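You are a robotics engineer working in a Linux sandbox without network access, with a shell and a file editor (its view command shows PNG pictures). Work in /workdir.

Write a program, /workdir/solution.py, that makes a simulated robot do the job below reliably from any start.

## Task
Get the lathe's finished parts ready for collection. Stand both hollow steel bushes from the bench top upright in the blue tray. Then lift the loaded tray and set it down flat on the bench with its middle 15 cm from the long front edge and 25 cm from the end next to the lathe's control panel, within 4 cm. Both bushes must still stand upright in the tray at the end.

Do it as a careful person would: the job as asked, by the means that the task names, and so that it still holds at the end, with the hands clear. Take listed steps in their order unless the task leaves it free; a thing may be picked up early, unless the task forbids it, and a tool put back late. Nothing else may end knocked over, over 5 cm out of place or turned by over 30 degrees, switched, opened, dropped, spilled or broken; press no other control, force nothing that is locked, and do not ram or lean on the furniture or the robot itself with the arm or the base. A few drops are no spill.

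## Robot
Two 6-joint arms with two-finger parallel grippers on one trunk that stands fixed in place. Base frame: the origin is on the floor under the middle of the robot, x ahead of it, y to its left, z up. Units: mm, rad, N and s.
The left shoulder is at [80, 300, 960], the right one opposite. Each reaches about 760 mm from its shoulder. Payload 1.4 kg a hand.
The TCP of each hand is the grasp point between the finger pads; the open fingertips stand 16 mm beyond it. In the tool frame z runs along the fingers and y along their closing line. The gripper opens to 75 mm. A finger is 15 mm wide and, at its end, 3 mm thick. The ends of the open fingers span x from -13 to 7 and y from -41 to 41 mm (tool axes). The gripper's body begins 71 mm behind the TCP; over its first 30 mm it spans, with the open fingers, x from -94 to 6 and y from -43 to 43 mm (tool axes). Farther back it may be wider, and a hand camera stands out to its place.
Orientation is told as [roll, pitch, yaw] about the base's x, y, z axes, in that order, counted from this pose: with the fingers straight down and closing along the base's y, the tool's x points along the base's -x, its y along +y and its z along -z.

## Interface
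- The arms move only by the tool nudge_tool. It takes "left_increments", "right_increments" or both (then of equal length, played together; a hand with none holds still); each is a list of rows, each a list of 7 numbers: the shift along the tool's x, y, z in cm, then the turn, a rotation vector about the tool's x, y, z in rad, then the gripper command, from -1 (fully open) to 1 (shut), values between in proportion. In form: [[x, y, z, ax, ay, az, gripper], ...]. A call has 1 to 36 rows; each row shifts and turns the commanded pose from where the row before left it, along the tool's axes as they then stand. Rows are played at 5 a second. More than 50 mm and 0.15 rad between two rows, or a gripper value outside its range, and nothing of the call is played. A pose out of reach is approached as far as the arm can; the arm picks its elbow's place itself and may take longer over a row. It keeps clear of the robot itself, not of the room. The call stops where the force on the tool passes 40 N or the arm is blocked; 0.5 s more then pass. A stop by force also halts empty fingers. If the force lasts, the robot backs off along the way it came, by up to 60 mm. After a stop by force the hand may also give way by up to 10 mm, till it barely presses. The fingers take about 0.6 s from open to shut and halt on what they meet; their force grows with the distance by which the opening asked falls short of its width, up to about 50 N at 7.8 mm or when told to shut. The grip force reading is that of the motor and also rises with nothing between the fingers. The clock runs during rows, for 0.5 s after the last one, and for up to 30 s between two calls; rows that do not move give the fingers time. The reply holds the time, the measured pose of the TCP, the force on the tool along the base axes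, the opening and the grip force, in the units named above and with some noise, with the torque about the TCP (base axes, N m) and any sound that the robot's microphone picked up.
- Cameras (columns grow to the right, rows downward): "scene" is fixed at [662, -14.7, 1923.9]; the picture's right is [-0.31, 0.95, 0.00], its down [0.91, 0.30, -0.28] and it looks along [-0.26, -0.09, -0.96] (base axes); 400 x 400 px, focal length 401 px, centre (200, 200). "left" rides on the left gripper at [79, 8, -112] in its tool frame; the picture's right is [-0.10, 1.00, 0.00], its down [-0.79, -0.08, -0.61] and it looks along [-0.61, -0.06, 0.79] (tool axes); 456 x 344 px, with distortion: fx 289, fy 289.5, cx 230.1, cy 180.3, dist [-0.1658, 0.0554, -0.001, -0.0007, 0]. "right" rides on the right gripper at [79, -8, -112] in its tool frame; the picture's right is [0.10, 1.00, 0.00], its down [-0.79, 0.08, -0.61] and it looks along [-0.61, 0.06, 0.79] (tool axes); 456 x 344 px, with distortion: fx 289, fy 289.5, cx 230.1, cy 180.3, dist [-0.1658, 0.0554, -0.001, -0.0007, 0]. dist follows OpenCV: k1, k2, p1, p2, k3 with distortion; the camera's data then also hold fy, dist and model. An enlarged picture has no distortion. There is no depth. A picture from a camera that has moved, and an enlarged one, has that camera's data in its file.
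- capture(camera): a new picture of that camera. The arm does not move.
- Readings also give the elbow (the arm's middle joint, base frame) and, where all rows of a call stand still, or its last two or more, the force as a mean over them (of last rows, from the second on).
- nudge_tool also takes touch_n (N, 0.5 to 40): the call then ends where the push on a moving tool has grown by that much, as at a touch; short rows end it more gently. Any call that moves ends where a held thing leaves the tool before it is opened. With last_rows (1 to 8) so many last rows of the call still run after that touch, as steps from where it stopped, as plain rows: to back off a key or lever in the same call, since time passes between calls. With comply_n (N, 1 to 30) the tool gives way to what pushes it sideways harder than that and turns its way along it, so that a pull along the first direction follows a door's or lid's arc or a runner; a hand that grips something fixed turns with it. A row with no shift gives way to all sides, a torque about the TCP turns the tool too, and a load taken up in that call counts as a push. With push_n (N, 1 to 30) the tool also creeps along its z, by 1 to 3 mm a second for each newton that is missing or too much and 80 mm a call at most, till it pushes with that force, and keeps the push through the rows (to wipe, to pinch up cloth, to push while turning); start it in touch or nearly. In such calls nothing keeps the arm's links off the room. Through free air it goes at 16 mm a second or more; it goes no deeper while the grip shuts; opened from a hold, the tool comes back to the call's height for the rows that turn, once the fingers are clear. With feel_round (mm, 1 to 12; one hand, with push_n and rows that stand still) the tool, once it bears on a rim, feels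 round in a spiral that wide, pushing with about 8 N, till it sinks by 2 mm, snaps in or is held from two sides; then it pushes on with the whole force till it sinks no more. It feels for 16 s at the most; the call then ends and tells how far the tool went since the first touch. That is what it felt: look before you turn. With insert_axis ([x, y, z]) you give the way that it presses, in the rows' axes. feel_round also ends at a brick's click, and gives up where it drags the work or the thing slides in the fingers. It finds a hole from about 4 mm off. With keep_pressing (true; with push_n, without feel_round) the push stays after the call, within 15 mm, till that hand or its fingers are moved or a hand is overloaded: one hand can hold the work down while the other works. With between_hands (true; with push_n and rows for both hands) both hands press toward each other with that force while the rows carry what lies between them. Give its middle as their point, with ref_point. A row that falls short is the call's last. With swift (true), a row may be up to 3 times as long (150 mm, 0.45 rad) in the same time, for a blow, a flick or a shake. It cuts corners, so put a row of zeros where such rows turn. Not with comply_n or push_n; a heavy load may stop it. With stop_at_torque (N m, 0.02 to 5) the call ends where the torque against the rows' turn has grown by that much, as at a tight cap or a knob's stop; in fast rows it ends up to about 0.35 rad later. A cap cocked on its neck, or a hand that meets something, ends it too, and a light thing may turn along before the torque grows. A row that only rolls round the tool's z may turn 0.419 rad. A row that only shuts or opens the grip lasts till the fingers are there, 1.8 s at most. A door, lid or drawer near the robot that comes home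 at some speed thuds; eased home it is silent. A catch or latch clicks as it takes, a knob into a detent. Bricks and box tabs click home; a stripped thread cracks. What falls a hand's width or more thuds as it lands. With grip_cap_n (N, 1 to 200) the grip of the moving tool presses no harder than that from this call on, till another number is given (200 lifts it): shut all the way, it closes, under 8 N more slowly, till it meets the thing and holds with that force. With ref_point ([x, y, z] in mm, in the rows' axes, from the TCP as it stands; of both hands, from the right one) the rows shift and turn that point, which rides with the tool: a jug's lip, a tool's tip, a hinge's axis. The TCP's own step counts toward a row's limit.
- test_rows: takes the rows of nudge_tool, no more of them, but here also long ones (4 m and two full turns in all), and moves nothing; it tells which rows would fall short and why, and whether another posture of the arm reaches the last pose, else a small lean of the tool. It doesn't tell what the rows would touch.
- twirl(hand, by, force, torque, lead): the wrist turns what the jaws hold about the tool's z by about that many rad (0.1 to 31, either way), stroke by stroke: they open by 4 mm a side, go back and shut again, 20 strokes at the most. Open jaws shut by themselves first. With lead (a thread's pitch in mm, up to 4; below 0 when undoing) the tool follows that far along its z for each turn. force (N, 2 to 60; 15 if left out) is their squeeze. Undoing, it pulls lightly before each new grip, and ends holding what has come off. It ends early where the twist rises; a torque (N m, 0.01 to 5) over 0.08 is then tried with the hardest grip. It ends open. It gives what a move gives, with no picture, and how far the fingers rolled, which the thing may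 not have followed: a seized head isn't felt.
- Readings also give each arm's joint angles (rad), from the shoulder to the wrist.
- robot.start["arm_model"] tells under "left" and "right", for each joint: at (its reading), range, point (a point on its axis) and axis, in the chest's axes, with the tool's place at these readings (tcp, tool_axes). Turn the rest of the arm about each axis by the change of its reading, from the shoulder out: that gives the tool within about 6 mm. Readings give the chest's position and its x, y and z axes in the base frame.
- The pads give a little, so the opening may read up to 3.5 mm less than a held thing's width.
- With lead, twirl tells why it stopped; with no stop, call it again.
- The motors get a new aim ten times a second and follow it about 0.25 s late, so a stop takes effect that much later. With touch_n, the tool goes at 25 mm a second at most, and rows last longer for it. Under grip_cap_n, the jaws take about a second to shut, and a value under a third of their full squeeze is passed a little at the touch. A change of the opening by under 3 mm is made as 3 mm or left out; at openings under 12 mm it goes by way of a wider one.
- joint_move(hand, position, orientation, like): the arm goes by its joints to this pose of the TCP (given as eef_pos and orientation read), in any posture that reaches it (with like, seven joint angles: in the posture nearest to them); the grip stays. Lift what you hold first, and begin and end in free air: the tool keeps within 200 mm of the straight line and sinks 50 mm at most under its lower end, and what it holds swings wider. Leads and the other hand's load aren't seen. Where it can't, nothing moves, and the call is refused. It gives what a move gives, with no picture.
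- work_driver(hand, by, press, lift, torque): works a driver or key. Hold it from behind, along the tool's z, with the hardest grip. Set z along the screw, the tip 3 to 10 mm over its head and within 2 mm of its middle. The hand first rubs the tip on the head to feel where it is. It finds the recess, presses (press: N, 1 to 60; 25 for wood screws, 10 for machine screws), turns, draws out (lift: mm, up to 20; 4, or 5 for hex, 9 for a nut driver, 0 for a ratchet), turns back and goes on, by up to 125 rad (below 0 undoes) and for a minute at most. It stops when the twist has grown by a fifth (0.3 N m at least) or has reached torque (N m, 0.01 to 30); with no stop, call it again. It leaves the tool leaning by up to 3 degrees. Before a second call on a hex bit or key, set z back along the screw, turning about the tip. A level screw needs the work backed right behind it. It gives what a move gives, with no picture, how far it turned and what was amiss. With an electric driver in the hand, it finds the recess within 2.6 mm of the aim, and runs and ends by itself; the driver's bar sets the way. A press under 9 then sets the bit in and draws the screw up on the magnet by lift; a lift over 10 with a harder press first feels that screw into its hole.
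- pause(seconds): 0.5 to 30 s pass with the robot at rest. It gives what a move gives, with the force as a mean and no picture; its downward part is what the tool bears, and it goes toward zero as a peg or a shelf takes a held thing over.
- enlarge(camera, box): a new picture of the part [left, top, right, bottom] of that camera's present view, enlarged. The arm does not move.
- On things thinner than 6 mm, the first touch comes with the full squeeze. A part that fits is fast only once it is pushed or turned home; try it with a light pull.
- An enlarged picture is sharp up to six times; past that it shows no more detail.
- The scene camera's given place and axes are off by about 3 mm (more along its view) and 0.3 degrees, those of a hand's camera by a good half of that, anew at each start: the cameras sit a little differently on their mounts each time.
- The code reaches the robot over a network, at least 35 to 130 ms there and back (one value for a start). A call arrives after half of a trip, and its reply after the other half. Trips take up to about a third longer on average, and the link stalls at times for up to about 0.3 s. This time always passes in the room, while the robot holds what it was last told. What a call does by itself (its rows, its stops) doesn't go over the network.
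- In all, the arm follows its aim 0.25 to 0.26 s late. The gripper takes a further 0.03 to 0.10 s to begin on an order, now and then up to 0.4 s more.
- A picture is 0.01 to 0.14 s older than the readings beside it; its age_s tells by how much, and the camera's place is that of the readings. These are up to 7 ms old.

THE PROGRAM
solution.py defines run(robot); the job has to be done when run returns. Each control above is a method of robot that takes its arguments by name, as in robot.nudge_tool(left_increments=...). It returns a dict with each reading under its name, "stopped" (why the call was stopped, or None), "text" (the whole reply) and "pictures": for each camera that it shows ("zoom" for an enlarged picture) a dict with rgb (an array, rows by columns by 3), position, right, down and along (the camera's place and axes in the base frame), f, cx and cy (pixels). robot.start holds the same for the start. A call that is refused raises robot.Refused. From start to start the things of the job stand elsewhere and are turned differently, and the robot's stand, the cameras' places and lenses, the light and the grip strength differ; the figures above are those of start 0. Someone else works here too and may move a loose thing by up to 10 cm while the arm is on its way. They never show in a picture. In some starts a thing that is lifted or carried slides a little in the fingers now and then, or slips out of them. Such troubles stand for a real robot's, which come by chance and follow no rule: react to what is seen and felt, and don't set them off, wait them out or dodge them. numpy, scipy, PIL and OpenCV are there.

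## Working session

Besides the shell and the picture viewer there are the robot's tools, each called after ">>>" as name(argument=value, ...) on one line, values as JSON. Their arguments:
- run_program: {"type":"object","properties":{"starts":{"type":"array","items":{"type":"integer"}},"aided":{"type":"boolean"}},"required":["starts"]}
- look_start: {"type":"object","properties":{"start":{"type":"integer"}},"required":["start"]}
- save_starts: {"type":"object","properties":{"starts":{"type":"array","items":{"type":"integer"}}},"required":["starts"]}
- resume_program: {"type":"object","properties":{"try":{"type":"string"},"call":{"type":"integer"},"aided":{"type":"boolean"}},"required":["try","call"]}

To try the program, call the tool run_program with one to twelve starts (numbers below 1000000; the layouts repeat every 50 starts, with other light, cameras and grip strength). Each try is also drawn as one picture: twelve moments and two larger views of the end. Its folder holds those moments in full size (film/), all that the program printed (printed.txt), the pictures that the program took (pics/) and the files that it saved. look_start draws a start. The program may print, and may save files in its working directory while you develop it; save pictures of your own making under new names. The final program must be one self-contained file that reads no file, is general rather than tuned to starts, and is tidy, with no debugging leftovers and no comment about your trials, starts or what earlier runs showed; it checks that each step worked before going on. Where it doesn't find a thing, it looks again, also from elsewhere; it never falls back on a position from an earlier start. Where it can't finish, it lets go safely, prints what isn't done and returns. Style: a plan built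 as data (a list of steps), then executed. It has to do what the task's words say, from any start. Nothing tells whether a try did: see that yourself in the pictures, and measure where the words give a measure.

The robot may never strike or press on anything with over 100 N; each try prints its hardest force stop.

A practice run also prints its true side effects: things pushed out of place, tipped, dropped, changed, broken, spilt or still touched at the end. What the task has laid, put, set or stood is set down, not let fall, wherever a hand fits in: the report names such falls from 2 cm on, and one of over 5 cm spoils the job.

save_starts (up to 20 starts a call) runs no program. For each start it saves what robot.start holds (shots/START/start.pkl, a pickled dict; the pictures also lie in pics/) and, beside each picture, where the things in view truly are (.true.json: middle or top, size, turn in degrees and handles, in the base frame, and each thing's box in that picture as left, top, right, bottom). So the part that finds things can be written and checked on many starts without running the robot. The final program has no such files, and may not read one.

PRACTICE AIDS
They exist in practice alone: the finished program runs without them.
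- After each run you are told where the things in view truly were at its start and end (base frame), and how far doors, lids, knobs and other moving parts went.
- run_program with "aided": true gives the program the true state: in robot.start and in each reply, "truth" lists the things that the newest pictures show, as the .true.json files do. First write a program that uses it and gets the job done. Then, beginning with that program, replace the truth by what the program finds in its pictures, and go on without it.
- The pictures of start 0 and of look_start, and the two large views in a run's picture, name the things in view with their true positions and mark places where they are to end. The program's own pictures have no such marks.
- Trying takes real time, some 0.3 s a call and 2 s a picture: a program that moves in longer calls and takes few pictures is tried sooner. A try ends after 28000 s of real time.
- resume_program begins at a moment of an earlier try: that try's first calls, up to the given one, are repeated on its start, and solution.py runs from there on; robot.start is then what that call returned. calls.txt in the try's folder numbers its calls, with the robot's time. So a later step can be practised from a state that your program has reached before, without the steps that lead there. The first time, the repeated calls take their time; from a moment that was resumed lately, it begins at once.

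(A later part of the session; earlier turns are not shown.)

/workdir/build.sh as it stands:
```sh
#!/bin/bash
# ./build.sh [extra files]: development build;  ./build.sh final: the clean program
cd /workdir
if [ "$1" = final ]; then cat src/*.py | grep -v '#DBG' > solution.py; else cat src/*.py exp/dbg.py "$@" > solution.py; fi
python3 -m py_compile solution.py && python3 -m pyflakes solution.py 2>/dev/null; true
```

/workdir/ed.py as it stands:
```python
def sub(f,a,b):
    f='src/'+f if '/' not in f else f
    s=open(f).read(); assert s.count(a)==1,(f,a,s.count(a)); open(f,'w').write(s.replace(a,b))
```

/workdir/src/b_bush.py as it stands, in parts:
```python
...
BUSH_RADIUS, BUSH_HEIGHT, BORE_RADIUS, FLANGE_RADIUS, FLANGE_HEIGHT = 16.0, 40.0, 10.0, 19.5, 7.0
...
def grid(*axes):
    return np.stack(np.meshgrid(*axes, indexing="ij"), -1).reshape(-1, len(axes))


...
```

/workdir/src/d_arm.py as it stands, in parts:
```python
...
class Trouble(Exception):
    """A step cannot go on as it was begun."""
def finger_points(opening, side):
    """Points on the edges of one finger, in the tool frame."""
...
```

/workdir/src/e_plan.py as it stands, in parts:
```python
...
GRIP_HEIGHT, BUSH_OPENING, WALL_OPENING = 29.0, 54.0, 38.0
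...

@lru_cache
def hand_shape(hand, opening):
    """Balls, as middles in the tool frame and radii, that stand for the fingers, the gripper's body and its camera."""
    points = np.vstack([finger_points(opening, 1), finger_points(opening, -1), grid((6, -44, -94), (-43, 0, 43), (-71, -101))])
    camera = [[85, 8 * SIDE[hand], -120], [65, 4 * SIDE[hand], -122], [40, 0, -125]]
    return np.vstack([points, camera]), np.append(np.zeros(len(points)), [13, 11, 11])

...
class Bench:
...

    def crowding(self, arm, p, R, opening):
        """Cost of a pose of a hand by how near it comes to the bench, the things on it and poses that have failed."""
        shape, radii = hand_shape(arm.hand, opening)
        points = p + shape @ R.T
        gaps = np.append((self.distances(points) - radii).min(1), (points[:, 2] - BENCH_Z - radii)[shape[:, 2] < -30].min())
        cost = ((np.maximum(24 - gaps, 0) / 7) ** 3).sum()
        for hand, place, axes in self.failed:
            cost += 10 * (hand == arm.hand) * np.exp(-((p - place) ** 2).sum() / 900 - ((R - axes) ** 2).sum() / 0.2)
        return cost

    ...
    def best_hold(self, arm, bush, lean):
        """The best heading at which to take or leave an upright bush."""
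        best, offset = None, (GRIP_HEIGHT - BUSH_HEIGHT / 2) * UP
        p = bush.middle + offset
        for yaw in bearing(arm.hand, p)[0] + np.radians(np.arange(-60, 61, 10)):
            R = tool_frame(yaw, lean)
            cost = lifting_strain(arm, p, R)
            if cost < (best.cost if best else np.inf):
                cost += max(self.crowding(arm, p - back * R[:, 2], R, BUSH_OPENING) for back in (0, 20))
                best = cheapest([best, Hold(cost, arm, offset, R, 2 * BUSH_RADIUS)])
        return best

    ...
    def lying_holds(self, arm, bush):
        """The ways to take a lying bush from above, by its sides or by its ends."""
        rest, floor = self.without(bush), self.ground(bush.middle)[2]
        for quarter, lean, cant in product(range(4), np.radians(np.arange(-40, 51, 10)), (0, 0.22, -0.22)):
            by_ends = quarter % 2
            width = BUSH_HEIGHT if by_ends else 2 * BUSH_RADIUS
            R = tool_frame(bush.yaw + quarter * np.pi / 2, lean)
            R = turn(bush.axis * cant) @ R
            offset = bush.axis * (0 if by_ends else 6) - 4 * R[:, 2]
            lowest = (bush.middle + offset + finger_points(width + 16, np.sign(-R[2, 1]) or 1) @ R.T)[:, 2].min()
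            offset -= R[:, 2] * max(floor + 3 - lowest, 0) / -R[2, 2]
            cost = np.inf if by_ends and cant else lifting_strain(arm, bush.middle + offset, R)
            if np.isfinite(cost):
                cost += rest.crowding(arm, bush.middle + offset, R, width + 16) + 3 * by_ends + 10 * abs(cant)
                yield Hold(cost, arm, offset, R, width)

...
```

```bash
cd /workdir && cat src/f_job.py
```

```text
# ---------------------------------------------------------------- the job

FROM_FRONT, FROM_END, PLACED_WITHIN = 150.0, 250.0, 22.0
STANDING_MATCH, FALLEN_MATCH, HAND_MATCH = 0.42, 0.36, 0.3
BUSH_SAG, TRAY_SAG = 12.0, 20.0  # mm by which an arm sinks under the load
GRIP_GIVE, WRIST_GIVE = 0.07, 0.085  # rad by which the loaded tray tips in the pinch and bends the wrist
ROUNDS, TROUBLES = 50, 16


class Job:
    def __init__(self, robot):
        self.bench, self.scene, self.arms = Bench(), SceneCamera(robot), [Arm(robot, hand) for hand in SIDE]
        self.first_view, self.likeness, self.attempt, self.set_down = None, None, None, False

    # -- looking

    def park(self):
        for arm in self.arms:
            arm.park()

    def viewpoints(self):
        """Cameras to look with: the fixed one, and after it each hand's from several places over the bench."""
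        yield self.scene
        yield self.scene
        for arm in self.arms:
            for azimuth in np.radians([15, -15, -45]) * SIDE[arm.hand]:
                with suppress(Trouble):
                    arm.sweep(arm_root(arm.hand) + 450 * heading(azimuth) + 90 * UP, tool_frame(azimuth, 0.55))
                yield arm
            arm.park()

    def survey(self):
        """With the arms out of the way, find the tray, both bushes and what else lies about."""
        bench = self.bench
        self.park()
        bench.bushes, tray_seen = [], False
        for camera in self.viewpoints():
            view = camera.look()
            if camera is self.scene:
                overview, self.first_view = view, self.first_view or view
            tray_seen = tray_seen or self.find_tray(view)
            if tray_seen:
                self.find_standing(camera, view)
            if tray_seen and len(bench.bushes) < 2 and camera is self.scene:
                self.find_fallen(view)
            if len(bench.bushes) == 2:
                break
        self.park()
        if not tray_seen:
            raise Trouble("the tray is not seen")
        self.likeness = bench_likeness(overview, bench.tray + 200 * heading(0))
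        if bench.front is None:
            self.find_front()
        bench.map_clutter(overview, self.likeness)

    def find_tray(self, view):
        """Look for the tray all over a wide picture; whether it was found."""
        middle, yaw, match = spot_tray(view)
        middle, axes, share = fit_tray(view, middle, turn(yaw * UP), (20, 0.01, 0.1, 1e-4))
        note("  tray", middle, "%.1f match %.2f share %.2f" % (np.degrees(yaw), match, share), TR("tray"))  #DBG
        if match < 0.45 or share < 0.35:
            return False
        self.bench.place_tray(middle, np.arctan2(axes[1, 0], axes[0, 0]))
        return True

    def new_places(self, places):
        return [p for p in places if all(np.linalg.norm((p - bush.middle)[:2]) > 25 for bush in self.bench.bushes)][:5]

    def find_standing(self, camera, view):
        """Look closer at what seems to be a standing bush in a wide picture."""
        bench, fixed = self.bench, camera is self.scene
        for place in self.new_places(spot_standing(view)):
            if len(bench.bushes) < 2:
                guess = Bush.standing(bench.ground(place))
                bush, match = fit_bush(camera.look(guess.middle, 70), [guess], bench.in_sight, 9, *((0, 0) if fixed else (12, 0.08)))
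                note("  bush", bush.middle, "%.2f" % match, TR("bush", bush.middle))  #DBG
                if match > STANDING_MATCH:
                    bench.bushes.append(Bush.standing(bench.ground(bush.middle)))

    def find_fallen(self, view):
        """Look closer at what is new in a picture of the fixed camera, for a bush that has fallen over."""
        bench, fits = self.bench, []
        for place in self.new_places(spot_new(view, self.first_view)):
            guesses = [Bush.lying(bench.ground(place), yaw) for yaw in np.radians(np.arange(0, 360, 10))]
            fits.append(fit_bush(self.scene.look(guesses[0].middle, 70), guesses, bench.in_sight, 15, 0, 0.12))
            note("  lying %.0f" % np.degrees(fits[-1][0].yaw), fits[-1][0].middle, "%.2f" % fits[-1][1], TR("bush", place))  #DBG
        for bush, match in sorted(fits, key=lambda fit: -fit[1]):
            if match > FALLEN_MATCH and len(bench.bushes) < 2 and self.new_places([bush.middle]):
                bench.bushes.append(Bush.lying(bench.ground(bush.middle), bush.yaw))

    def find_front(self):
        """Find the bench's long front edge, which runs between the robot and the tray."""
        tray = self.bench.tray
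        best = (0.0, None, 0.0)
        for angle in np.radians(np.arange(120, 241, 1.0)):
            def allowed(points):
                return ((points - tray) @ heading(angle) > 10) & ((points - tray) @ heading(angle) < 420) & (points[..., 0] > 180)
            best = max(best, bench_edge(self.likeness, [angle], allowed), key=lambda edge: edge[2])
        angle, point, length = best
        note("  front", np.degrees(angle), point, length)  #DBG
        if length < 150:
            raise Trouble("the bench's front edge is not seen")
        angle, point, _ = bench_edge(self.likeness, angle + np.radians(np.arange(-1, 1.1, 0.2)),
                                     lambda points: np.abs((points - point) @ heading(angle)) < 25)
        self.bench.front, self.bench.back = point, -heading(angle)

    def find_goal(self):
        """Find the bench's end by the lathe's control panel, on the robot's left, and measure off the tray's place."""
        bench, arm = self.bench, self.arms[0]
        left = np.cross(UP, bench.back)
        outward = np.arctan2(left[1], left[0])

        def allowed(points):
            return ((points - bench.tray) @ left > 100) & (np.abs((points - bench.front) @ bench.back - 250) < 250)

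        _, point, length = bench_edge(self.likeness, [outward], allowed)
        note("  end", point, length)  #DBG
        if length < 100:
            point = bench.front + 100 * bench.back
            point += left * ((arm_root("left") - point) @ left + 150)
            for _ in range(4):
                arm.look_along(point, outward - np.pi / 2)
                view = arm.look()
                likeness = bench_likeness(view, point - 120 * left)
                angle, seen, length = bench_edge(likeness, outward + np.radians(np.arange(-8, 8.1, 0.5)), allowed)
                offset = (seen - view["position"]) @ heading(angle)
                note("  end by hand", np.degrees(angle - outward), seen, length, offset)  #DBG
                point = point + left * ((view["position"] - point) @ left + (offset if length > 50 else 100))
                if length > 50 and abs(offset) < 35:
                    break
            else:
                raise Trouble("the bench's end is not seen")
        corner = bench.front + left * ((point - bench.front) @ left)
        bench.goal = np.append((corner + FROM_FRONT * bench.back - FROM_END * left)[:2], BENCH_Z)
        note("  goal", bench.goal)  #DBG

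    def sight_bush(self, arm, bush, span):
        """Check by an arm's camera that a bush is within span of its known place, and correct the arm by it."""
        seen, match = fit_bush(arm.look(bush.middle, span + 38), [bush], self.bench.in_sight, span, span, 0.08)
        twist = np.cross(bush.axis, seen.axis)
        note("  sight bush", seen.middle - bush.middle, np.degrees(twist), "%.2f" % match, TR("bush", bush.middle))  #DBG
        if match < np.interp(span, (10, 30), (0.7, 1)) * HAND_MATCH or np.linalg.norm(seen.middle - bush.middle) > 1.2 * span + 2:
            raise Trouble("the bush is no longer where it was")
        bush.middle = arm.learn(seen.middle, bush.middle, 0.4 * twist)

    def sight_tray(self, arm):
        """Correct the arm by its camera's view of the tray; whether the tray was where it had been seen."""
        bench = self.bench
        middle, axes, share = fit_tray(arm.look(), bench.tray, bench.tray_axes, (7, 6, 0.05, 0.04), arm.pose()[0])
        twist = Rotation.from_matrix(axes @ bench.tray_axes.T).as_rotvec()
        near = bench.ground(arm.pose()[0])
        seen = middle + axes @ bench.in_tray_frame(near)
        note("  sight tray", seen - near, np.degrees(twist), "%.2f" % share, TR("tray"))  #DBG
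        if share < 0.15 or np.linalg.norm(seen - near) > 25 or np.linalg.norm(twist) > 0.17:
            return False
        arm.learn(seen, near, twist)
        return True

    # -- bushes

    def load_bush(self):
        """Make the next move toward having both bushes at their spots in the tray."""
        bench = self.bench
        self.set_down = False
        carry = bench.plan_carry(self.arms)
        if not carry.loose:
            raise Trouble("a bush is not seen")
        for bush in carry.loose:
            if not bush.upright:
                return self.right_bush(bush)
        moves = {bush: bench.plan_loading(self.arms, bush, carry.spots) for bush in carry.loose}
        note("PLAN", [(m.hold.arm.hand, m.bush.middle, "cost %.1f lean %.0f" % (m.cost, np.degrees(np.arccos(-m.axes[2, 2])))) for m in moves.values() if m], "| carry %.1f" % carry.cost, carry.arm.hand, carry.point)  #DBG
        for bush, move in moves.items():
            pull = None if move and move.cost < 14 else cheapest(bench.plan_pull(arm, bush) for arm in self.arms)
            if pull:
                return self.pull_nearer(bush, pull)
        move = cheapest(moves.values())
        if not move:
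            raise Trouble("a bush is out of reach")
        arm, held = move.hold.arm, self.take(move.bush, move.hold)
        for _ in range(3):
            self.bring(move, held)
            before = bench.tray
            self.find_tray(self.scene.look())
            if np.linalg.norm(bench.tray - before) < 8 and self.sight_tray(arm):
                return self.leave(move, held)
            move = bench.best_spot(move.bush, move.hold, carry.spots)
            if not move:
                break
        raise Trouble("the tray is no longer where it was")

    def right_bush(self, bush):
        """Stand a fallen bush up again, or bring it to where that can be done."""
        move = self.bench.plan_righting(self.arms, bush)
        note("RIGHT", move and (move.cost, move.hold, move.goal.middle, move.goal.axis, move.axes[:, 2]))  #DBG
        if move:
            held = self.take(bush, move.hold)
            self.bring(move, held)
            return self.leave(move, held)
        pull = cheapest(self.bench.plan_pull(arm, bush) for arm in self.arms)
        if not pull:
            raise Trouble("a fallen bush is out of reach")
        self.pull_nearer(bush, pull)

    def pull_nearer(self, bush, pull):
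        """Slide a bush that is badly placed for a grip toward the robot, with the fingers pressing on its top."""
        arm = pull.arm
        self.attempt = arm.hand, bush.middle + pull.offset, pull.axes
        out = heading(bearing(arm.hand, bush.middle)[0])
        arm.opening = 0.0
        arm.sweep(bush.middle + pull.offset - 60 * out + 45 * UP, pull.axes)
        for span, back, up in ((34, 55, 32), (10, 42, 22)):
            self.sight_bush(arm, bush, span)
            arm.line(bush.middle + pull.offset - back * out + up * UP, step=10)
            arm.settle(4)
        self.sight_bush(arm, bush, 10)
        pull = self.bench.plan_pull(arm, bush, [pull.side])
        if not pull:
            raise Trouble("a bush is out of reach")
        note("PULL r %.0f cost %.1f beyond %.0f lean %.0f" % (bearing(arm.hand, bush.foot)[1], pull.cost, (pull.offset + 16 * pull.axes[:, 2]) @ out, np.degrees(np.arccos(-pull.axes[2, 2]))), pull.stroke, arm.joints(bush.middle + pull.offset, pull.axes))  #DBG
        arm.line(bush.middle + pull.offset + 14 * UP, pull.axes, step=8)
        arm.settle(4)
        arm.line(bush.middle + pull.offset - PRESS * UP, step=5)
        SHOT(self, bush, arm)  #DBG
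        arm.line(arm.aim[0] + pull.stroke, step=5)
        SHOT(self, bush, arm)  #DBG
        arm.line(arm.aim[0] + 60 * UP, step=8)
        self.attempt = None

    def take(self, bush, hold):
        """Close in on a bush by sight and grip it; returns the bush in the tool's frame."""
        arm, R = hold.arm, hold.axes
        self.attempt = arm.hand, bush.middle + hold.offset, R
        arm.opening = BUSH_OPENING if bush.upright else hold.width + 16
        arm.sweep(stand_off(bush.middle + hold.offset, R), R)
        for span, back, up in ((30, 60, 5), (10, 32, 0), (8, 0, 0)):
            self.sight_bush(arm, bush, span)
            arm.line(bush.middle + hold.offset - back * R[:, 2] + up * UP, R, step=15)
            arm.settle(3.5 if back < 50 else 12, tries=2)
        p, R = arm.pose()
        arm.grip(0)
        if abs(arm.width - hold.width) > 5:
            raise Trouble("the fingers missed the bush")
        arm.taken_at, self.attempt = (p, R), None
        arm.trim[0] += BUSH_SAG * UP
        return Bush((bush.middle - p) @ R * [1, 0, 1], bush.axis @ hold.axes)

    def bring(self, move, held):
        """Lift the held bush and carry it to over its goal."""
        arm, end = move.hold.arm, (move.goal.middle - move.axes @ held.middle, move.axes)
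        way = self.bench.without(move.bush).way(arm, arm.aim, end, held.rims(), LOW_LIFT)
        note("  way", np.array([p[2] for p, _ in way]) - arm.aim[0][2])  #DBG
        arm.travel(way, 15)
        PEEK(self, "bush", arm)  #DBG

    def leave(self, move, held):
        """Set the held bush down at its goal, let go and draw back."""
        arm, p = move.hold.arm, move.goal.middle - move.axes @ held.middle
        arm.line(*arm.aim)
        arm.settle(4, tries=2)
        arm.line(p + 9 * UP, step=8)
        arm.settle(5, tries=1)
        arm.trim[0] -= BUSH_SAG / 2 * UP
        arm.line(p - 3 * UP, step=4)
        PEEK(self, "bush", arm)  #DBG
        note("  wanted", move.goal.middle, "miss", arm.miss()[0])  #DBG
        arm.taken_at = None
        arm.grip(move.hold.width + 20)
        arm.line(p - 30 * move.axes[:, 2] + 35 * UP, step=12)

    # -- the tray

    def carry_tray(self):
        """Pinch a wall of the tray, lift it, carry it to its place and set it down."""
        bench = self.bench
        plan = bench.plan_carry(self.arms)
        if plan.loose:
            return self.load_bush()
        arm = plan.arm
        p, R = bench.tray + bench.tray_axes @ plan.point, bench.tray_axes @ plan.axes
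        note("CARRY", arm.hand, "%.1f" % plan.cost, plan.point, "lean %.0f" % np.degrees(np.arccos(-R[2, 2])), np.degrees(turn_between(bench.tray_axes, plan.end_axes)))  #DBG
        arm.opening, self.attempt = WALL_OPENING, (arm.hand, p, R)
        arm.sweep(p + 70 * UP, R)
        for height in (55, 34, 0):
            if not self.sight_tray(arm):
                raise Trouble("the tray is no longer where it was")
            arm.line(p + height * UP, R, step=10)
            arm.settle(3 if height < 50 else 12, tries=2)
        arm.grip(0)
        if not 0.6 < arm.width < 8:
            raise Trouble("the fingers missed the tray's wall")
        arm.taken_at, self.attempt = arm.pose(), None
        PEEK(self, "tray", arm)  #DBG
        pushed, raising = -arm.miss()[0] * [1, 1, 0] @ bench.tray_axes, np.cross(plan.inward, UP)
        level = turn(raising * GRIP_GIVE) @ plan.axes
        bend = bench.tray_axes @ raising * WRIST_GIVE
        arm.trim += [np.cross(bend, R @ TCP_OFFSET) + TRAY_SAG * UP, bend]
        arm.line(p + 8 * UP, bench.tray_axes @ level, step=5)
        PEEK(self, "tray", arm)  #DBG
        load = (tray_points(bench.tray, bench.tray_axes) - p) @ R
        end = bench.goal + plan.end_axes @ plan.point, plan.end_axes @ plan.axes
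        way = bench.but(tray=None, bushes=[]).way(arm, (p, R), end, load, TRAY_LIFT)
        way = [(point, axes @ plan.axes.T @ level) for point, axes in way]
        note("  way", np.array([q[2] for q, _ in way]) - p[2])  #DBG
        arm.travel(way[:1], 6, True)
        PEEK(self, "tray", arm)  #DBG
        arm.travel(way[1:], 10, True)
        PEEK(self, "tray", arm)  #DBG
        arm.line(end[0] + 10 * UP, step=5)
        arm.settle(5)
        PEEK(self, "tray", arm)  #DBG
        arm.trim[:] = 0
        arm.line(end[0] - plan.end_axes @ pushed - 6 * UP, end[1], step=4)
        PEEK(self, "tray", arm)  #DBG
        arm.taken_at, self.set_down = None, True
        arm.grip(WALL_OPENING)
        arm.line(end[0] + 70 * UP, step=12)

    def delivered(self):
        return self.set_down and np.linalg.norm(self.bench.tray - self.bench.goal) < PLACED_WITHIN

    def let_go(self):
        """After trouble, put what a hand still holds back where it was taken, and open the fingers.

        An approach that has failed is kept in mind, so that the next one comes from elsewhere.
        """
        if self.attempt:
            self.bench.failed.append(self.attempt)
        self.attempt = None
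        for arm in self.arms:
            if arm.taken_at and arm.width > 0.6:
                p, R = arm.taken_at
                start, end = [(np.append(point[:2], p[2] + HIGH_LIFT), axes) for point, axes in (arm.pose(), (p, R))]
                with suppress(Trouble):
                    arm.travel([start] + between(start, end, step_count(start, end, 50, 0.35)), 10)
                with suppress(Trouble):
                    arm.trim[:] = 0
                    arm.line(np.append(arm.aim[0][:2], p[2]), step=4)
            if not arm.parked:
                arm.taken_at = None
                with suppress(Trouble):
                    arm.grip(max(arm.opening, arm.width + 20, WALL_OPENING))


Step = namedtuple("Step", "name act done")


def run(robot):
    robot = Recorder(robot)  #DBG
    job = Job(robot)
    HARNESS(job)  #DBG
    bench = job.bench
    plan = [
        Step("find the tray's place on the bench", job.find_goal, lambda: bench.goal is not None),
        Step("stand the first bush in the tray", job.load_bush, lambda: len(bench.loaded()) >= 1),
        Step("stand the second bush in the tray", job.load_bush, lambda: len(bench.loaded()) == 2),
        Step("lift the loaded tray to its place", job.carry_tray, job.delivered),
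    ]
    left, troubles = plan, 0
    for rounds_left in range(ROUNDS, -1, -1):
        try:
            job.survey()
            left = [step for step in plan if not step.done()]
            if not left or not rounds_left:
                break
            note("STEP", left[0].name)  #DBG
            left[0].act()
        except (Trouble, robot.Refused) as trouble:
            print("Trouble:", trouble)
            note("TROUBLE", trouble)  #DBG
            job.let_go()
            troubles += 1
            if troubles > TROUBLES:
                break
    FINAL(job)  #DBG
    print("Not done: " + "; ".join(step.name for step in left) if left else "Done.")
```

```bash
cd /workdir && cat ed.py exp/dbg.py exp/topple.py o.sh h.sh; ls runs | tail -5; grep -h "  grip 0 " -r runs/02*/ --include=out.txt | awk '{print $3}' | sort -n | awk '{printf "%s ", $1}'
```

```text
def sub(f,a,b):
    f='src/'+f if '/' not in f else f
    s=open(f).read(); assert s.count(a)==1,(f,a,s.count(a)); open(f,'w').write(s.replace(a,b))


import pickle
np.set_printoptions(precision=1, suppress=True, linewidth=200)
OUT=open('out.txt','w'); LOG=[]; LAST={}
def note(*a): print(*a,file=OUT,flush=True)
def odd(r): return [l for l in r['text'].split('\n') if not l.startswith(('left_','right_','chest','time','left joints','right joints'))]
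def TR(name,near=None):
    c=[a for a in LAST.get('truth',[]) if name in a['name'] and 'centre' in a and 'blank' not in a['name'] and ('tray'!=name or 'finished' in a['name'])]
    if near is not None: c.sort(key=lambda a:np.linalg.norm(a['centre']-near))
    return '' if not c else f"T={c[0]['centre']} y{c[0]['yaw']} t{c[0]['tilt']} z{c[0]['foot_top_z']}"
def PEEK(job,name,arm):
    if 'truth' in job.scene.robot.start:
        job.scene.robot.capture(camera=arm.hand); note('  PEEK',arm.pose()[0],TR(name,arm.pose()[0]))
class Recorder:
    def __init__(s,r): s.r=r; s.start=r.start; s.Refused=r.Refused
    def __getattr__(s,n):
        def f(**k):
            r=getattr(s.r,n)(**k)
            if 'truth' in r and r.get('pictures'): LAST['truth']=r['truth']
            if n=='nudge_tool' and [l for l in odd(r) if not l.startswith('stops so far')]: note('ODD',odd(r))
            return r
        return f
    def save(s): pass
_look=Arm.look
def look(self,*a):
    v=_look(self,*a); VIEWS.append((self.hand,self.pose(),v,LAST.get('truth'),self.width)); pickle.dump(VIEWS[-1],open('view%02d.pkl'%len(VIEWS),'wb')); note('  view',len(VIEWS)); return v
VIEWS=[]; Arm.look=look
SHOTS=[]
def SHOT(job,bush,arm):
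    if 'truth' in job.scene.robot.start:
        v=job.scene.look(bush.middle,90); SHOTS.append((v,arm.pose(),bush.foot)); pickle.dump(SHOTS,open('shots.pkl','wb'))
        job.scene.robot.capture(camera=arm.hand) if not TR('bush',bush.foot) else None
        p,R=arm.pose(); note('  SHOT tip',p+16*R[:,2],'F',arm.reading[arm.hand+'_contact_force'],TR('bush',bush.foot))

def HARNESS(job): pass
def FINAL(job):
    b=job.bench; note('FINAL tray',b.tray,'goal',b.goal,[(x.middle,x.upright) for x in b.bushes],'t',job.arms[0].reading['time'],job.arms[1].reading['time'])
    for a in LAST.get('truth',[]):
        if a['name']=='inspection bench' and b.tray is not None:
            t=np.radians(a['yaw']); left=-heading(t); back=np.array([left[1],-left[0],0]); g=np.array(a['top'])-210*back+560*left
            for c in LAST['truth']:
                if c['name']=='finished parts tray' and 'centre' in c: note('FINAL true miss',(c['centre']-g)[:2],'goal error',(b.goal-g)[:2])
def topple(job,rng,count,in_tray):
    job.survey(); bench=job.bench; job.find_goal(); job.park()
    for k in range(count):
        carry=bench.plan_carry(job.arms)
        move=cheapest(bench.plan_loading(job.arms,b,carry.spots) for b in bench.bushes if b.upright and not bench.over_tray(b.middle))
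        if not move or move.cost>14: break
        arm=move.hold.arm
        try:
            held=job.take(move.bush,move.hold)
            inside=rng.random()<in_tray
            for _ in range(6000):
                g=bench.tray+bench.tray_axes@np.append(rng.uniform(-1,1,2)*(TRAY_HALF-35),0) if inside else move.bush.foot+(bench.tray-move.bush.foot)*rng.random()+np.append(rng.normal(0,30,2),0)
                if bench.without(move.bush).gaps(g[None])[0]<35 or (g-bench.front)@bench.back<90 or bench.over_tray(g)!=inside: continue
                R=tool_frame(bearing(arm.hand,g)[0],np.arccos(-move.hold.axes[2,2])); R2=turn(heading(rng.uniform(0,7))*1.15)@R
                sh,ra=hand_shape(arm.hand,54.)
                p=g+UP*max(45,40-((sh@R2.T)[:,2]-ra).min())
                if p[2]<BENCH_Z+62 and max(strain(arm.joints(*x)) for x in between((p,R),(p,R2),4)+[(p+50*UP,R2)])<8: break
            arm.travel([(np.append(arm.aim[0][:2],BENCH_Z+80),arm.aim[1]),(np.append(p[:2],BENCH_Z+80),R)],25)
            arm.line(p+20*UP,R2,step=25); arm.line(p,R2); arm.taken_at=None; arm.grip(60); arm.line(p+50*UP)
        except Trouble as t: note('harness trouble',t); job.let_go()
        bench.bushes.remove(move.bush); job.park()
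    job.scene.robot.pause(seconds=3)
def seed(job): return int(abs(job.scene.robot.start['pictures']['scene']['position'][0])*1000)
def HARNESS(job):
    try: topple(job,np.random.default_rng(seed(job)),2,0.6)
    except Exception as e: note('harness error',repr(e))
    note('HARNESS END')
ROUNDS,TROUBLES=12,4
_ff=Job.find_fallen; NF=[0]
def ff(self,view):
    self.scene.look=lambda *a,_l=SceneCamera.look:(lambda v:(NF.__setitem__(0,NF[0]+1),pickle.dump((v,a,LAST.get('truth'),self.bench.tray,self.bench.tray_axes),open('fall%02d.pkl'%NF[0],'wb')),v)[-1])(_l(self.scene,*a))
    _ff(self,view); del self.scene.look
Job.find_fallen=ff
#!/bin/bash
# last run's out.txt for each given start; G = lines to leave out
for s in "$@"; do d=$(ls -d runs/*_start$s | sort -t/ -k2 -n | tail -1); echo "== $d"; grep -Ev "${G:-^  (line|sweep|view|ODD)}" $d/out.txt | sed 's/  */ /g; s/\[ /[/g; s/\. / /g; s/\.\]/]/g; s/\.0,/,/g; s/\.0\]/]/g' | cut -c1-170; done
#!/bin/bash
for s in "$@"; do G='^  (line|sweep|view|ODD|tray|learn|way|wanted)|^ODD|^STEP|^  bush.* 0\.[0-3]. |^  lying.* 0\.[0-2]. ' ./o.sh $s | sed -n '1p;/HARNESS END/,/^CARRY/p' | sed 's/array//g; s/np.float64//g; s/Hold(cost=/hold /; s/arm=<[^>]*>//; s/ y-\?[0-9]* t/ t/; s/ z\[.*//' | grep -v '^ \[\|^ *\[' | cut -c1-130; done
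021_start231
022_start301
022_start311
022_start317
022_start336
2.6 2.6 2.6 2.6 2.7 2.7 2.7 2.7 2.8 2.8 2.8 2.8 2.9 2.9 30.3 30.7 30.8 30.8 30.8 30.8 30.8 30.8 30.8 30.9 30.9 30.9 30.9 30.9 30.9 31.0 31.0 31.0 31.0 31.0 31.0 31.0 31.0 31.0 31.0 31.0 31.0 31.1 31.1 31.1 31.2 31.3 31.4 31.4 31.6 33.7 37.4 
```

```bash
cd /workdir && grep -h "  grip 0 " -r runs/ --include=out.txt | awk '{print $3}' | sort -n | uniq -c | awk '{printf "%s:%s ", $2,$1}'; echo; ./h.sh 311 317 336 | head -150
```

```text
0.0:1 2.6:4 2.7:8 2.8:6 2.9:2 30.3:1 30.6:2 30.7:1 30.8:13 30.9:6 31.0:17 31.1:6 31.2:6 31.3:2 31.4:5 31.5:1 31.6:1 33.7:1 35.3:1 37.4:1 
== runs/022_start311
HARNESS END
 bush [384.5 -341.2 900 ] 0.77 T=[386, -340, 900] y-31.0 t0
 lying -40 [344.9 -48.8 901.6] 0.59 T=[345, -47, 902] y-126.0 t96
RIGHT ((8.763870677189068), hold (2.5662876663990484), .Arm object at 0x7fbd50bd60d0>, offset=([7 , -8.6, 7.8]), axes=([
 sight bush [-3.2 -2.8 3.4] [-0.4 -0.4 -0.3] 0.48 T=[345, -47, 902] y-126.0 t96
 sight bush [1.4 1 -0 ] [-0 0 -0.3] 0.52 T=[345, -47, 902] y-126.0 t96
 sight bush [1.4 1.3 -2.2] [4 4.5 0.9] 0.45 T=[345, -47, 902] y-126.0 t96
 grip 0 31.4 53.1
 PEEK [348.3 -50.5 938.2] T=[345, -42, 932] y-125.0 t22
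 PEEK [356.2 -46 915.1] T=[352, -37, 910] y-124.0 t21
 grip 52.0 52.4 0.1
 bush [343 -45 904] 0.86 T=[343, -43, 904] y-120.0 t0
 bush [384.5 -341.2 900 ] 0.76 T=[386, -340, 900] y-31.0 t0
PLAN [('right', ([343., -45., 904]), 'cost 0.9 lean 32'), ('right', ([384.5, -341.2, 900 ]), 'cost 2.6 lean 38')] | carry 34.7 lef
 sight bush [1.4 -12.8 -8.1] [-0.6 0.6 0 ] 0.55 T=[343, -43, 904] y-120.0 t0
 sight bush [2.6 2.8 -1.4] [-2 2.9 0 ] 0.50 T=[343, -43, 904] y-120.0 t0
 sight bush [0.1 1.7 0.9] [0.9 -0.6 0 ] 0.45 T=[343, -43, 904] y-120.0 t0
 grip 0 30.8 52.8
 PEEK [320.2 -18.6 922.4] T=[319, -17, 912] y-144.0 t2
 sight tray [4.3 1.3 2.5] [-1.6 0.9 0.3] 0.46 T=[370, -74, 894] y100.0 t0
 PEEK [325.4 -10.3 911.6] T=[329, -6, 904] y-145.0 t1
 grip 52.0 52.0 0.1
 bush [329.4 -7.5 904 ] 0.82 T=[329, -6, 904] y-145.0 t0
 bush [384.5 -341.2 900 ] 0.76 T=[386, -340, 900] y-31.0 t0
PLAN [('right', ([384.5, -341.2, 900 ]), 'cost 2.6 lean 38')] | carry 25.2 left [1.5 83.5 23.5]
 sight bush [-6.3 4.6 -12.1] [0 4.6 0 ] 0.55 T=[386, -340, 900] y-31.0 t0
 sight bush [2.9 -0.3 -2.1] [0 2 0] 0.72 T=[386, -340, 900] y-31.0 t0
 sight bush [1.5 -0.2 1.7] [0 0.6 0 ] 0.71 T=[386, -340, 900] y-31.0 t0
 grip 0 30.8 52.6
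 PEEK [340.1 -151.1 950.9] T=[335, -139, 940] y-35.0 t2
 sight tray [8.1 -7.1 5.7] [-1.2 0.9 0.2] 0.47 T=[370, -74, 894] y100.0 t0
 PEEK [351.3 -148 908.1] T=[356, -142, 904] y-36.0 t0
 grip 52.0 52.0 0.0
 bush [355.2 -143 904 ] 0.82 T=[356, -142, 904] y-36.0 t0
 bush [329.4 -7.5 904 ] 0.82 T=[329, -6, 904] y-145.0 t0
CARRY left 15.9 [3.8 83.5 23.5] lean 25 [0 0 -10]
== runs/022_start317
HARNESS END
 bush [534.5 68.9 900 ] 0.72 T=[543, 71, 900] y75.0 t0
 bush [433.4 -332.2 900 ] 0.75 T=[440, -331, 900] y-154.0 t0
PLAN [('left', ([534.5, 68.9, 900 ]), 'cost 2.9 lean 35'), ('right', ([433.4, -332.2, 900 ]), 'cost 2.2 lean 35')] | carry 34.5 le
 sight bush [9.5 4 2 ] [0.3 1.1 -0 ] 0.56 T=[440, -331, 900] y-154.0 t0
 sight bush [-0.6 -0.7 1.1] [-0.3 -2.3 0 ] 0.53 T=[440, -331, 900] y-154.0 t0
 sight bush [0.1 -2.5 -0.9] [-0.9 -1.1 0 ] 0.46 T=[440, -331, 900] y-154.0 t0
 grip 0 31.0 50.4
 PEEK [357.3 -185.2 950.9] T=[364, -184, 942] y-137.0 t1
 sight tray [-0.3 4.5 -1 ] [0.5 0.6 2.3] 0.38 T=[403, -110, 894] y-90.0 t0
 PEEK [364 -182.4 913.1] T=[371, -177, 904] y-135.0 t0
 grip 52.0 51.9 0.0
 bush [365 -179 904] 0.72 T=[371, -177, 904] y-135.0 t0
 bush [534.5 68.9 900 ] 0.72 T=[543, 71, 900] y75.0 t0
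PLAN [('left', ([534.5, 68.9, 900 ]), 'cost 2.9 lean 35')] | carry 24.8 left [1.9 83.5 23.5]
 sight bush [6 12 -8.1] [2.3 2.6 -0 ] 0.47 T=[543, 71, 900] y75.0 t0
 sight bush [1.6 -1.9 -0.7] [1.1 1.4 -0 ] 0.50 T=[543, 71, 900] y75.0 t0
 sight bush [2.1 -1 -0.3] [1.4 -0.3 0 ] 0.46 T=[543, 71, 900] y75.0 t0
 grip 0 31.0 51.0
 PEEK [363.3 -44 933.4] T=[373, -48, 904] y111.0 t1
 sight tray [1.3 9.7 7.2] [0.8 0.4 -0.4] 0.50 T=[403, -110, 894] y-90.0 t0
 PEEK [360.7 -44.9 925.5] T=[370, -42, 904] y111.0 t1
 grip 52.0 51.9 0.1
 bush [363.6 -43.9 904 ] 0.73 T=[370, -42, 904] y111.0 t0
 bush [365 -179 904] 0.73 T=[371, -177, 904] y-135.0 t0
CARRY left 15.0 [2.1 83.5 23.5] lean 25 [0 0 0]
== runs/022_start336
HARNESS END
 bush [482.1 68.8 904 ] 0.68 T=[485, 64, 904] y-18.0 t0
 lying -133 [497.1 -2 901.3] 0.50 T=[500, -7, 902] y136.0 t96
RIGHT ((23.967352331776308), hold (12.698995469890008), .Arm object at 0x7fd67437e0d0>, offset=([-10.4, -8.3, 7.7]), axes=arr
 sight bush [-0.4 6 15.3] [2.9 -2.3 -2.3] 0.59 T=[500, -7, 902] y136.0 t96
 sight bush [-0.8 0.3 -0.5] [1.8 -1.5 -1.1] 0.54 T=[500, -7, 902] y136.0 t96
 sight bush [0.6 -0.9 -0.5] [1.3 -1.1 -0.9] 0.53 T=[500, -7, 902] y136.0 t96
 grip 0 31.2 56.5
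 PEEK [462.3 -199.5 937.2] T=[463, -183, 924] y-2.0 t22
 PEEK [461.2 -199.5 920.3] T=[463, -184, 908] y-3.0 t23
 grip 52.0 51.9 0.1
 bush [482.4 68.9 904 ] 0.71 T=[485, 64, 904] y-18.0 t0
 bush [469.4 -194.4 900 ] 0.78 T=[472, -198, 900] y-16.0 t0
PLAN [('right', ([469.4, -194.4, 900 ]), 'cost 2.8 lean 32')] | carry 31.0 left [123.5 -1.5 23.4]
 sight bush [2.8 3.1 12.1] [2.6 -2 0 ] 0.57 T=[472, -198, 900] y-16.0 t0
 sight bush [-0.8 0.1 -0.3] [1.7 -1.7 0 ] 0.57 T=[472, -198, 900] y-16.0 t0
 sight bush [0.3 -2.4 -1.2] [1.1 -0.9 0 ] 0.56 T=[472, -198, 900] y-16.0 t0
 grip 0 30.8 57.1
 PEEK [398.9 59.4 927.5] T=[407, 49, 917] y-4.0 t2
 sight tray [-0.7 6.9 2.1] [2.8 0.2 -1.6] 0.40 T=[446, -2, 894] y92.0 t0
 PEEK [405.8 66.7 913.2] T=[414, 61, 904] y-5.0 t1
 grip 52.0 51.9 0.1
 bush [482.4 68.9 904 ] 0.67 T=[485, 64, 904] y-18.0 t0
 bush [410.1 66 904 ] 0.72 T=[414, 61, 904] y-5.0 t0
CARRY left 23.6 [123.5 -3.5 23.4] lean 20 [0 0 0]
```

```bash
cd /workdir && grep -B8 -A3 "  grip 0 37.4" -r runs/ --include=out.txt | cut -c1-200 | grep -v "line\|view" ; python3 - <<'E'
from ed import sub
sub('e_plan.py','''@lru_cache
def hand_shape(hand, opening):
    """Balls, as middles in the tool frame and radii, that stand for the fingers, the gripper's body and its camera."""
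    points = np.vstack([finger_points(opening, 1), finger_points(opening, -1), grid((6, -44, -94), (-43, 0, 43), (-71, -101))])
''','''@lru_cache
def hand_shape(hand, *openings):
    """Balls, as middles in the tool frame and radii, that stand for the fingers, the gripper's body and its camera."""
    fingers = [finger_points(opening, side) for opening in openings for side in (1, -1)]
    points = np.vstack(fingers + [grid((6, -44, -94), (-43, 0, 43), (-71, -101))])
''')
sub('e_plan.py','''    def crowding(self, arm, p, R, opening):
        """Cost of a pose of a hand by how near it comes to the bench, the things on it and poses that have failed."""
        shape, radii = hand_shape(arm.hand, opening)
''','''    def crowding(self, arm, p, R, *openings):
        """Cost of a pose of a hand by how near it comes to the bench, the things on it and poses that have failed."""
        shape, radii = hand_shape(arm.hand, *openings)
''')
sub('e_plan.py','''        cost = ((np.maximum(24 - gaps, 0) / 7) ** 3).sum()
''','''        cost = ((np.maximum(24 - gaps, 0) / 7) ** 3 + 4 * np.maximum(6 - gaps, 0) ** 2).sum()
''')
sub('e_plan.py','''self.crowding(arm, p - back * R[:, 2], R, BUSH_OPENING) for back''','''self.crowding(arm, p - back * R[:, 2], R, BUSH_OPENING, 2 * BUSH_RADIUS + 6) for back''')
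sub('e_plan.py','''rest.crowding(arm, bush.middle + offset, R, width + 16) + 3''','''rest.crowding(arm, bush.middle + offset, R, width + 16, width + 4) + 3''')
sub('f_job.py','''        if abs(arm.width - hold.width) > 5:
            raise Trouble("the fingers missed the bush")''','''        if not hold.width - 5 < arm.width < hold.width + 0.6:
            raise Trouble("the fingers do not hold the bush, or not that alone")''')
E
cat t10.py t5.py
```

```text
runs/020_start210/out.txt-  sight bush [ 0.7  0.5 -0.1] [-1.1 -1.7  0. ] 0.57 
runs/020_start210/out.txt-  learn left [-2.  -7.8 -7.9] [ 1.7  2.6 -0. ]
runs/020_start210/out.txt:  grip 0 37.4 57.8
runs/020_start210/out.txt-TROUBLE the fingers missed the bush
runs/020_start210/out.txt-  grip 57.4 57.3 0.1
runs/020_start210/out.txt-  sweep left [710.3 211.6 990.8] miss [-0.8  0.  13. ] q [0.1 0.8 1.  0.3 1.5 0. ]
from t5 import *
from multiprocessing import Pool
def case(i):
    rng=np.random.default_rng(i); s=i%50; arms,b=setup(s); c=b.plan_carry(arms)
    other=Bush.standing(b.tray+b.tray_axes@c.spots[i%2]); b.bushes=[other]
    while 1:
        inside=i%3>0; yaw=rng.uniform(0,7)
        g=b.tray+b.tray_axes@np.append(rng.uniform(-1,1,2)*(TRAY_HALF+(0 if inside else 90)),0)
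        x=Bush.lying(b.ground(g),yaw); P=x.rims(); P[:,2]=885
        if b.over_tray(g)==inside and b.gaps(P).min()>1 and b.gaps(g[None])[0]>15 and (g-b.front)@b.back>25: break
    b.bushes.append(x); gap=b.without(x).gaps(P).min(); out=''
    for step in range(3):
        t0=time.time(); m=b.plan_righting(arms,x); t=time.time()-t0
        if not m: out+=' NONE %.0fs'%t; break
        lean=lambda R:np.degrees(np.arccos(-R[2,2]))
        out+=' | %s w%.0f hold %.0f all %.0f l%.0f>%.0f tilt%.0f %.0fs'%(m.hold.arm.hand[0],m.hold.width,m.hold.cost,m.cost,lean(m.hold.axes),lean(m.axes),np.degrees(np.arccos(m.goal.axis[2])),t)
        if m.goal.upright: break
        b.bushes[-1]=x=m.goal
    return '%d %s r%.0f gap%.0f'%(i,'in' if inside else 'out',min(bearing(h,g)[1] for h in SIDE),gap)+out
if __name__=='__main__':
    with Pool(4) as p:
        for r in p.imap(case,range(int(sys.argv[1]))): print(r)
from dev import *
import time,sys
G=load_src(); G['note']=lambda *a:None; globals().update(G); np.set_printoptions(precision=0,suppress=True,linewidth=150); rad=np.radians
def setup(s):
    r=start(s)
    class R_: start=r
    arms=[Arm(R_,h) for h in SIDE]
    T=truth(s); t=T['finished parts tray']; b=Bench(); b.tray=np.array(t['centre'])-[0,0,14]; b.tray_axes=turn(UP*rad(t['yaw']))
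    B=bench_of(T.values()) or bench_of([dict(name='inspection bench',top=[690,{22:-410,30:-310}.get(s%50,-360),880],yaw=-90)])
    b.front,b.back,b.goal=B[0],B[1],B[0]+150*B[1]-250*B[2]
    b.bushes=[Bush(np.array(T[n]['centre'],float)) for n in ('coolant-wet bush','turned bush')]
    v=r['pictures']['scene']
    return arms,b
if __name__=='__main__':
  for s in range(50):
    arms,b=setup(s)
    t0=time.time(); c=b.plan_carry(arms); t1=time.time()
    P=[b.plan_loading(arms,x,c.spots) for x in b.bushes]
    print(s,c.arm.hand[0],'%.0f'%(c.cost-20),c.point[:2],'l%.0f t%.0f'%(np.degrees(np.arccos(-c.axes[2,2])),np.degrees(turn_between(b.tray_axes,c.end_axes)[2])),'|',*['%s r%.0f c%.0f l%.0f;'%(p.hold.arm.hand[0],bearing(p.hold.arm.hand,p.bush.foot)[1],p.cost,np.degrees(np.arccos(-p.axes[2,2]))) if p else '-' for p in P],end=' ')
    for p,x in zip(P,b.bushes):
        if not p or p.cost>14:
            t0=time.time(); q=cheapest(b.plan_pull(a,x) for a in arms); out=heading(bearing(q.arm.hand,x.foot)[0])
            print('PULL c%.0f b%.0f l%.0f s%.0f'%(q.cost,(q.offset+16*q.axes[:,2])@out,np.degrees(np.arccos(-q.axes[2,2])),np.linalg.norm(q.stroke)),'%.1fs'%(time.time()-t0),end='')
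    print()
```

```bash
cd /workdir && nproc && time python3 t10.py 36 2>&1 | cut -c1-170
```

```text
2
0 out r469 gap35 | r w32 hold 2 all 22 l23>23 tilt96 0s | r w32 hold 3 all 9 l32>47 tilt20 2s
1 in r440 gap25 | r w32 hold 2 all 20 l13>13 tilt96 1s | r w32 hold 3 all 9 l24>56 tilt20 3s
2 in r499 gap4 | l w40 hold 17 all 35 l40>40 tilt96 2s | l w32 hold 1 all 7 l30>48 tilt20 3s
3 out r370 gap24 | l w32 hold 6 all 13 l42>36 tilt20 4s
4 in r394 gap1 | r w32 hold 4 all 24 l16>16 tilt96 0s | l w32 hold 3 all 11 l51>29 tilt20 6s
5 in r477 gap12 | r w32 hold 17 all 37 l32>32 tilt96 0s | l w32 hold 0 all 11 l40>36 tilt20 5s
6 out r647 gap60 NONE 0s
7 in r492 gap10 | r w32 hold 6 all 28 l32>32 tilt96 0s | r w32 hold 3 all 10 l42>38 tilt20 2s
8 in r573 gap22 | l w32 hold 43 all 54 l40>41 tilt20 1s
9 out r560 gap33 | r w40 hold 5 all 24 l40>40 tilt96 0s | r w32 hold 3 all 9 l32>51 tilt20 3s
10 in r554 gap14 | r w32 hold 4 all 13 l51>46 tilt0 1s
11 in r368 gap34 | l w32 hold 8 all 15 l24>56 tilt20 1s
12 out r496 gap43 | r w32 hold 3 all 9 l32>51 tilt20 4s
13 in r574 gap7 | r w32 hold 42 all 66 l51>51 tilt96 0s | r w32 hold 5 all 11 l24>56 tilt20 1s
14 in r479 gap2 | r w40 hold 81 all 99 l20>20 tilt96 0s | r w32 hold 3 all 9 l24>56 tilt20 3s
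15 out r474 gap8 | r w32 hold 5 all 26 l32>32 tilt96 0s | r w32 hold 3 all 9 l32>51 tilt20 2s
16 in r492 gap41 | r w32 hold 3 all 9 l24>57 tilt20 3s
17 in r447 gap5 | r w32 hold 10 all 29 l13>13 tilt96 1s | r w32 hold 3 all 9 l24>56 tilt20 2s
18 out r331 gap53 | r w32 hold 0 all 18 l10>10 tilt96 1s | r w32 hold 3 all 15 l32>48 tilt20 3s
19 in r460 gap23 | l w40 hold 4 all 23 l30>30 tilt96 1s | l w32 hold 1 all 7 l30>53 tilt20 3s
20 in r409 gap9 | r w32 hold 7 all 15 l24>57 tilt20 3s
21 out r640 gap56 | r w32 hold 7 all 33 l51>51 tilt96 0s | r w40 hold 3 all 19 l10>10 tilt96 1s | r w32 hold 1 all 7 l40>36 tilt20 3s
22 in r479 gap10 | r w32 hold 0 all 10 l40>36 tilt20 4s
23 in r446 gap20 | l w32 hold 6 all 18 l30>46 tilt20 2s
24 out r562 gap37 | l w32 hold 0 all 25 l40>40 tilt96 0s | l w32 hold 3 all 9 l32>46 tilt20 1s
25 in r510 gap5 | r w32 hold 4 all 15 l42>43 tilt20 3s
26 in r488 gap5 | r w40 hold 36 all 54 l20>20 tilt96 1s | r w32 hold 0 all 7 l30>48 tilt20 3s
27 out r531 gap30 | r w40 hold 3 all 20 l40>40 tilt96 0s | r w32 hold 3 all 10 l51>26 tilt20 3s
28 in r446 gap7 | r w40 hold 99 all 118 l20>20 tilt96 1s | r w32 hold 3 all 9 l24>56 tilt20 3s
29 in r545 gap40 | r w32 hold 0 all 24 l40>40 tilt96 0s | r w40 hold 3 all 19 l10>10 tilt96 1s | r w32 hold 3 all 9 l24>56 tilt20 3s
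30 out r570 gap20 | r w40 hold 22 all 41 l50>30 tilt96 1s | r w32 hold 1 all 7 l30>48 tilt20 5s
31 in r527 gap39 | r w32 hold 0 all 10 l50>31 tilt20 4s
32 in r505 gap16 | l w32 hold 3 all 9 l24>56 tilt20 2s
33 out r567 gap36 | r w32 hold 0 all 11 l40>36 tilt20 3s
34 in r542 gap13 | r w40 hold 7 all 26 l40>40 tilt96 2s | r w32 hold 1 all 7 l30>48 tilt20 2s
35 in r481 gap4 | r w40 hold 28 all 46 l40>40 tilt96 3s | r w32 hold 1 all 7 l30>48 tilt20 2s
real	0m34.376s
user	1m5.402s
sys	0m0.631s
```

```bash
cd /workdir && ./build.sh
```

```text
(no output)
```

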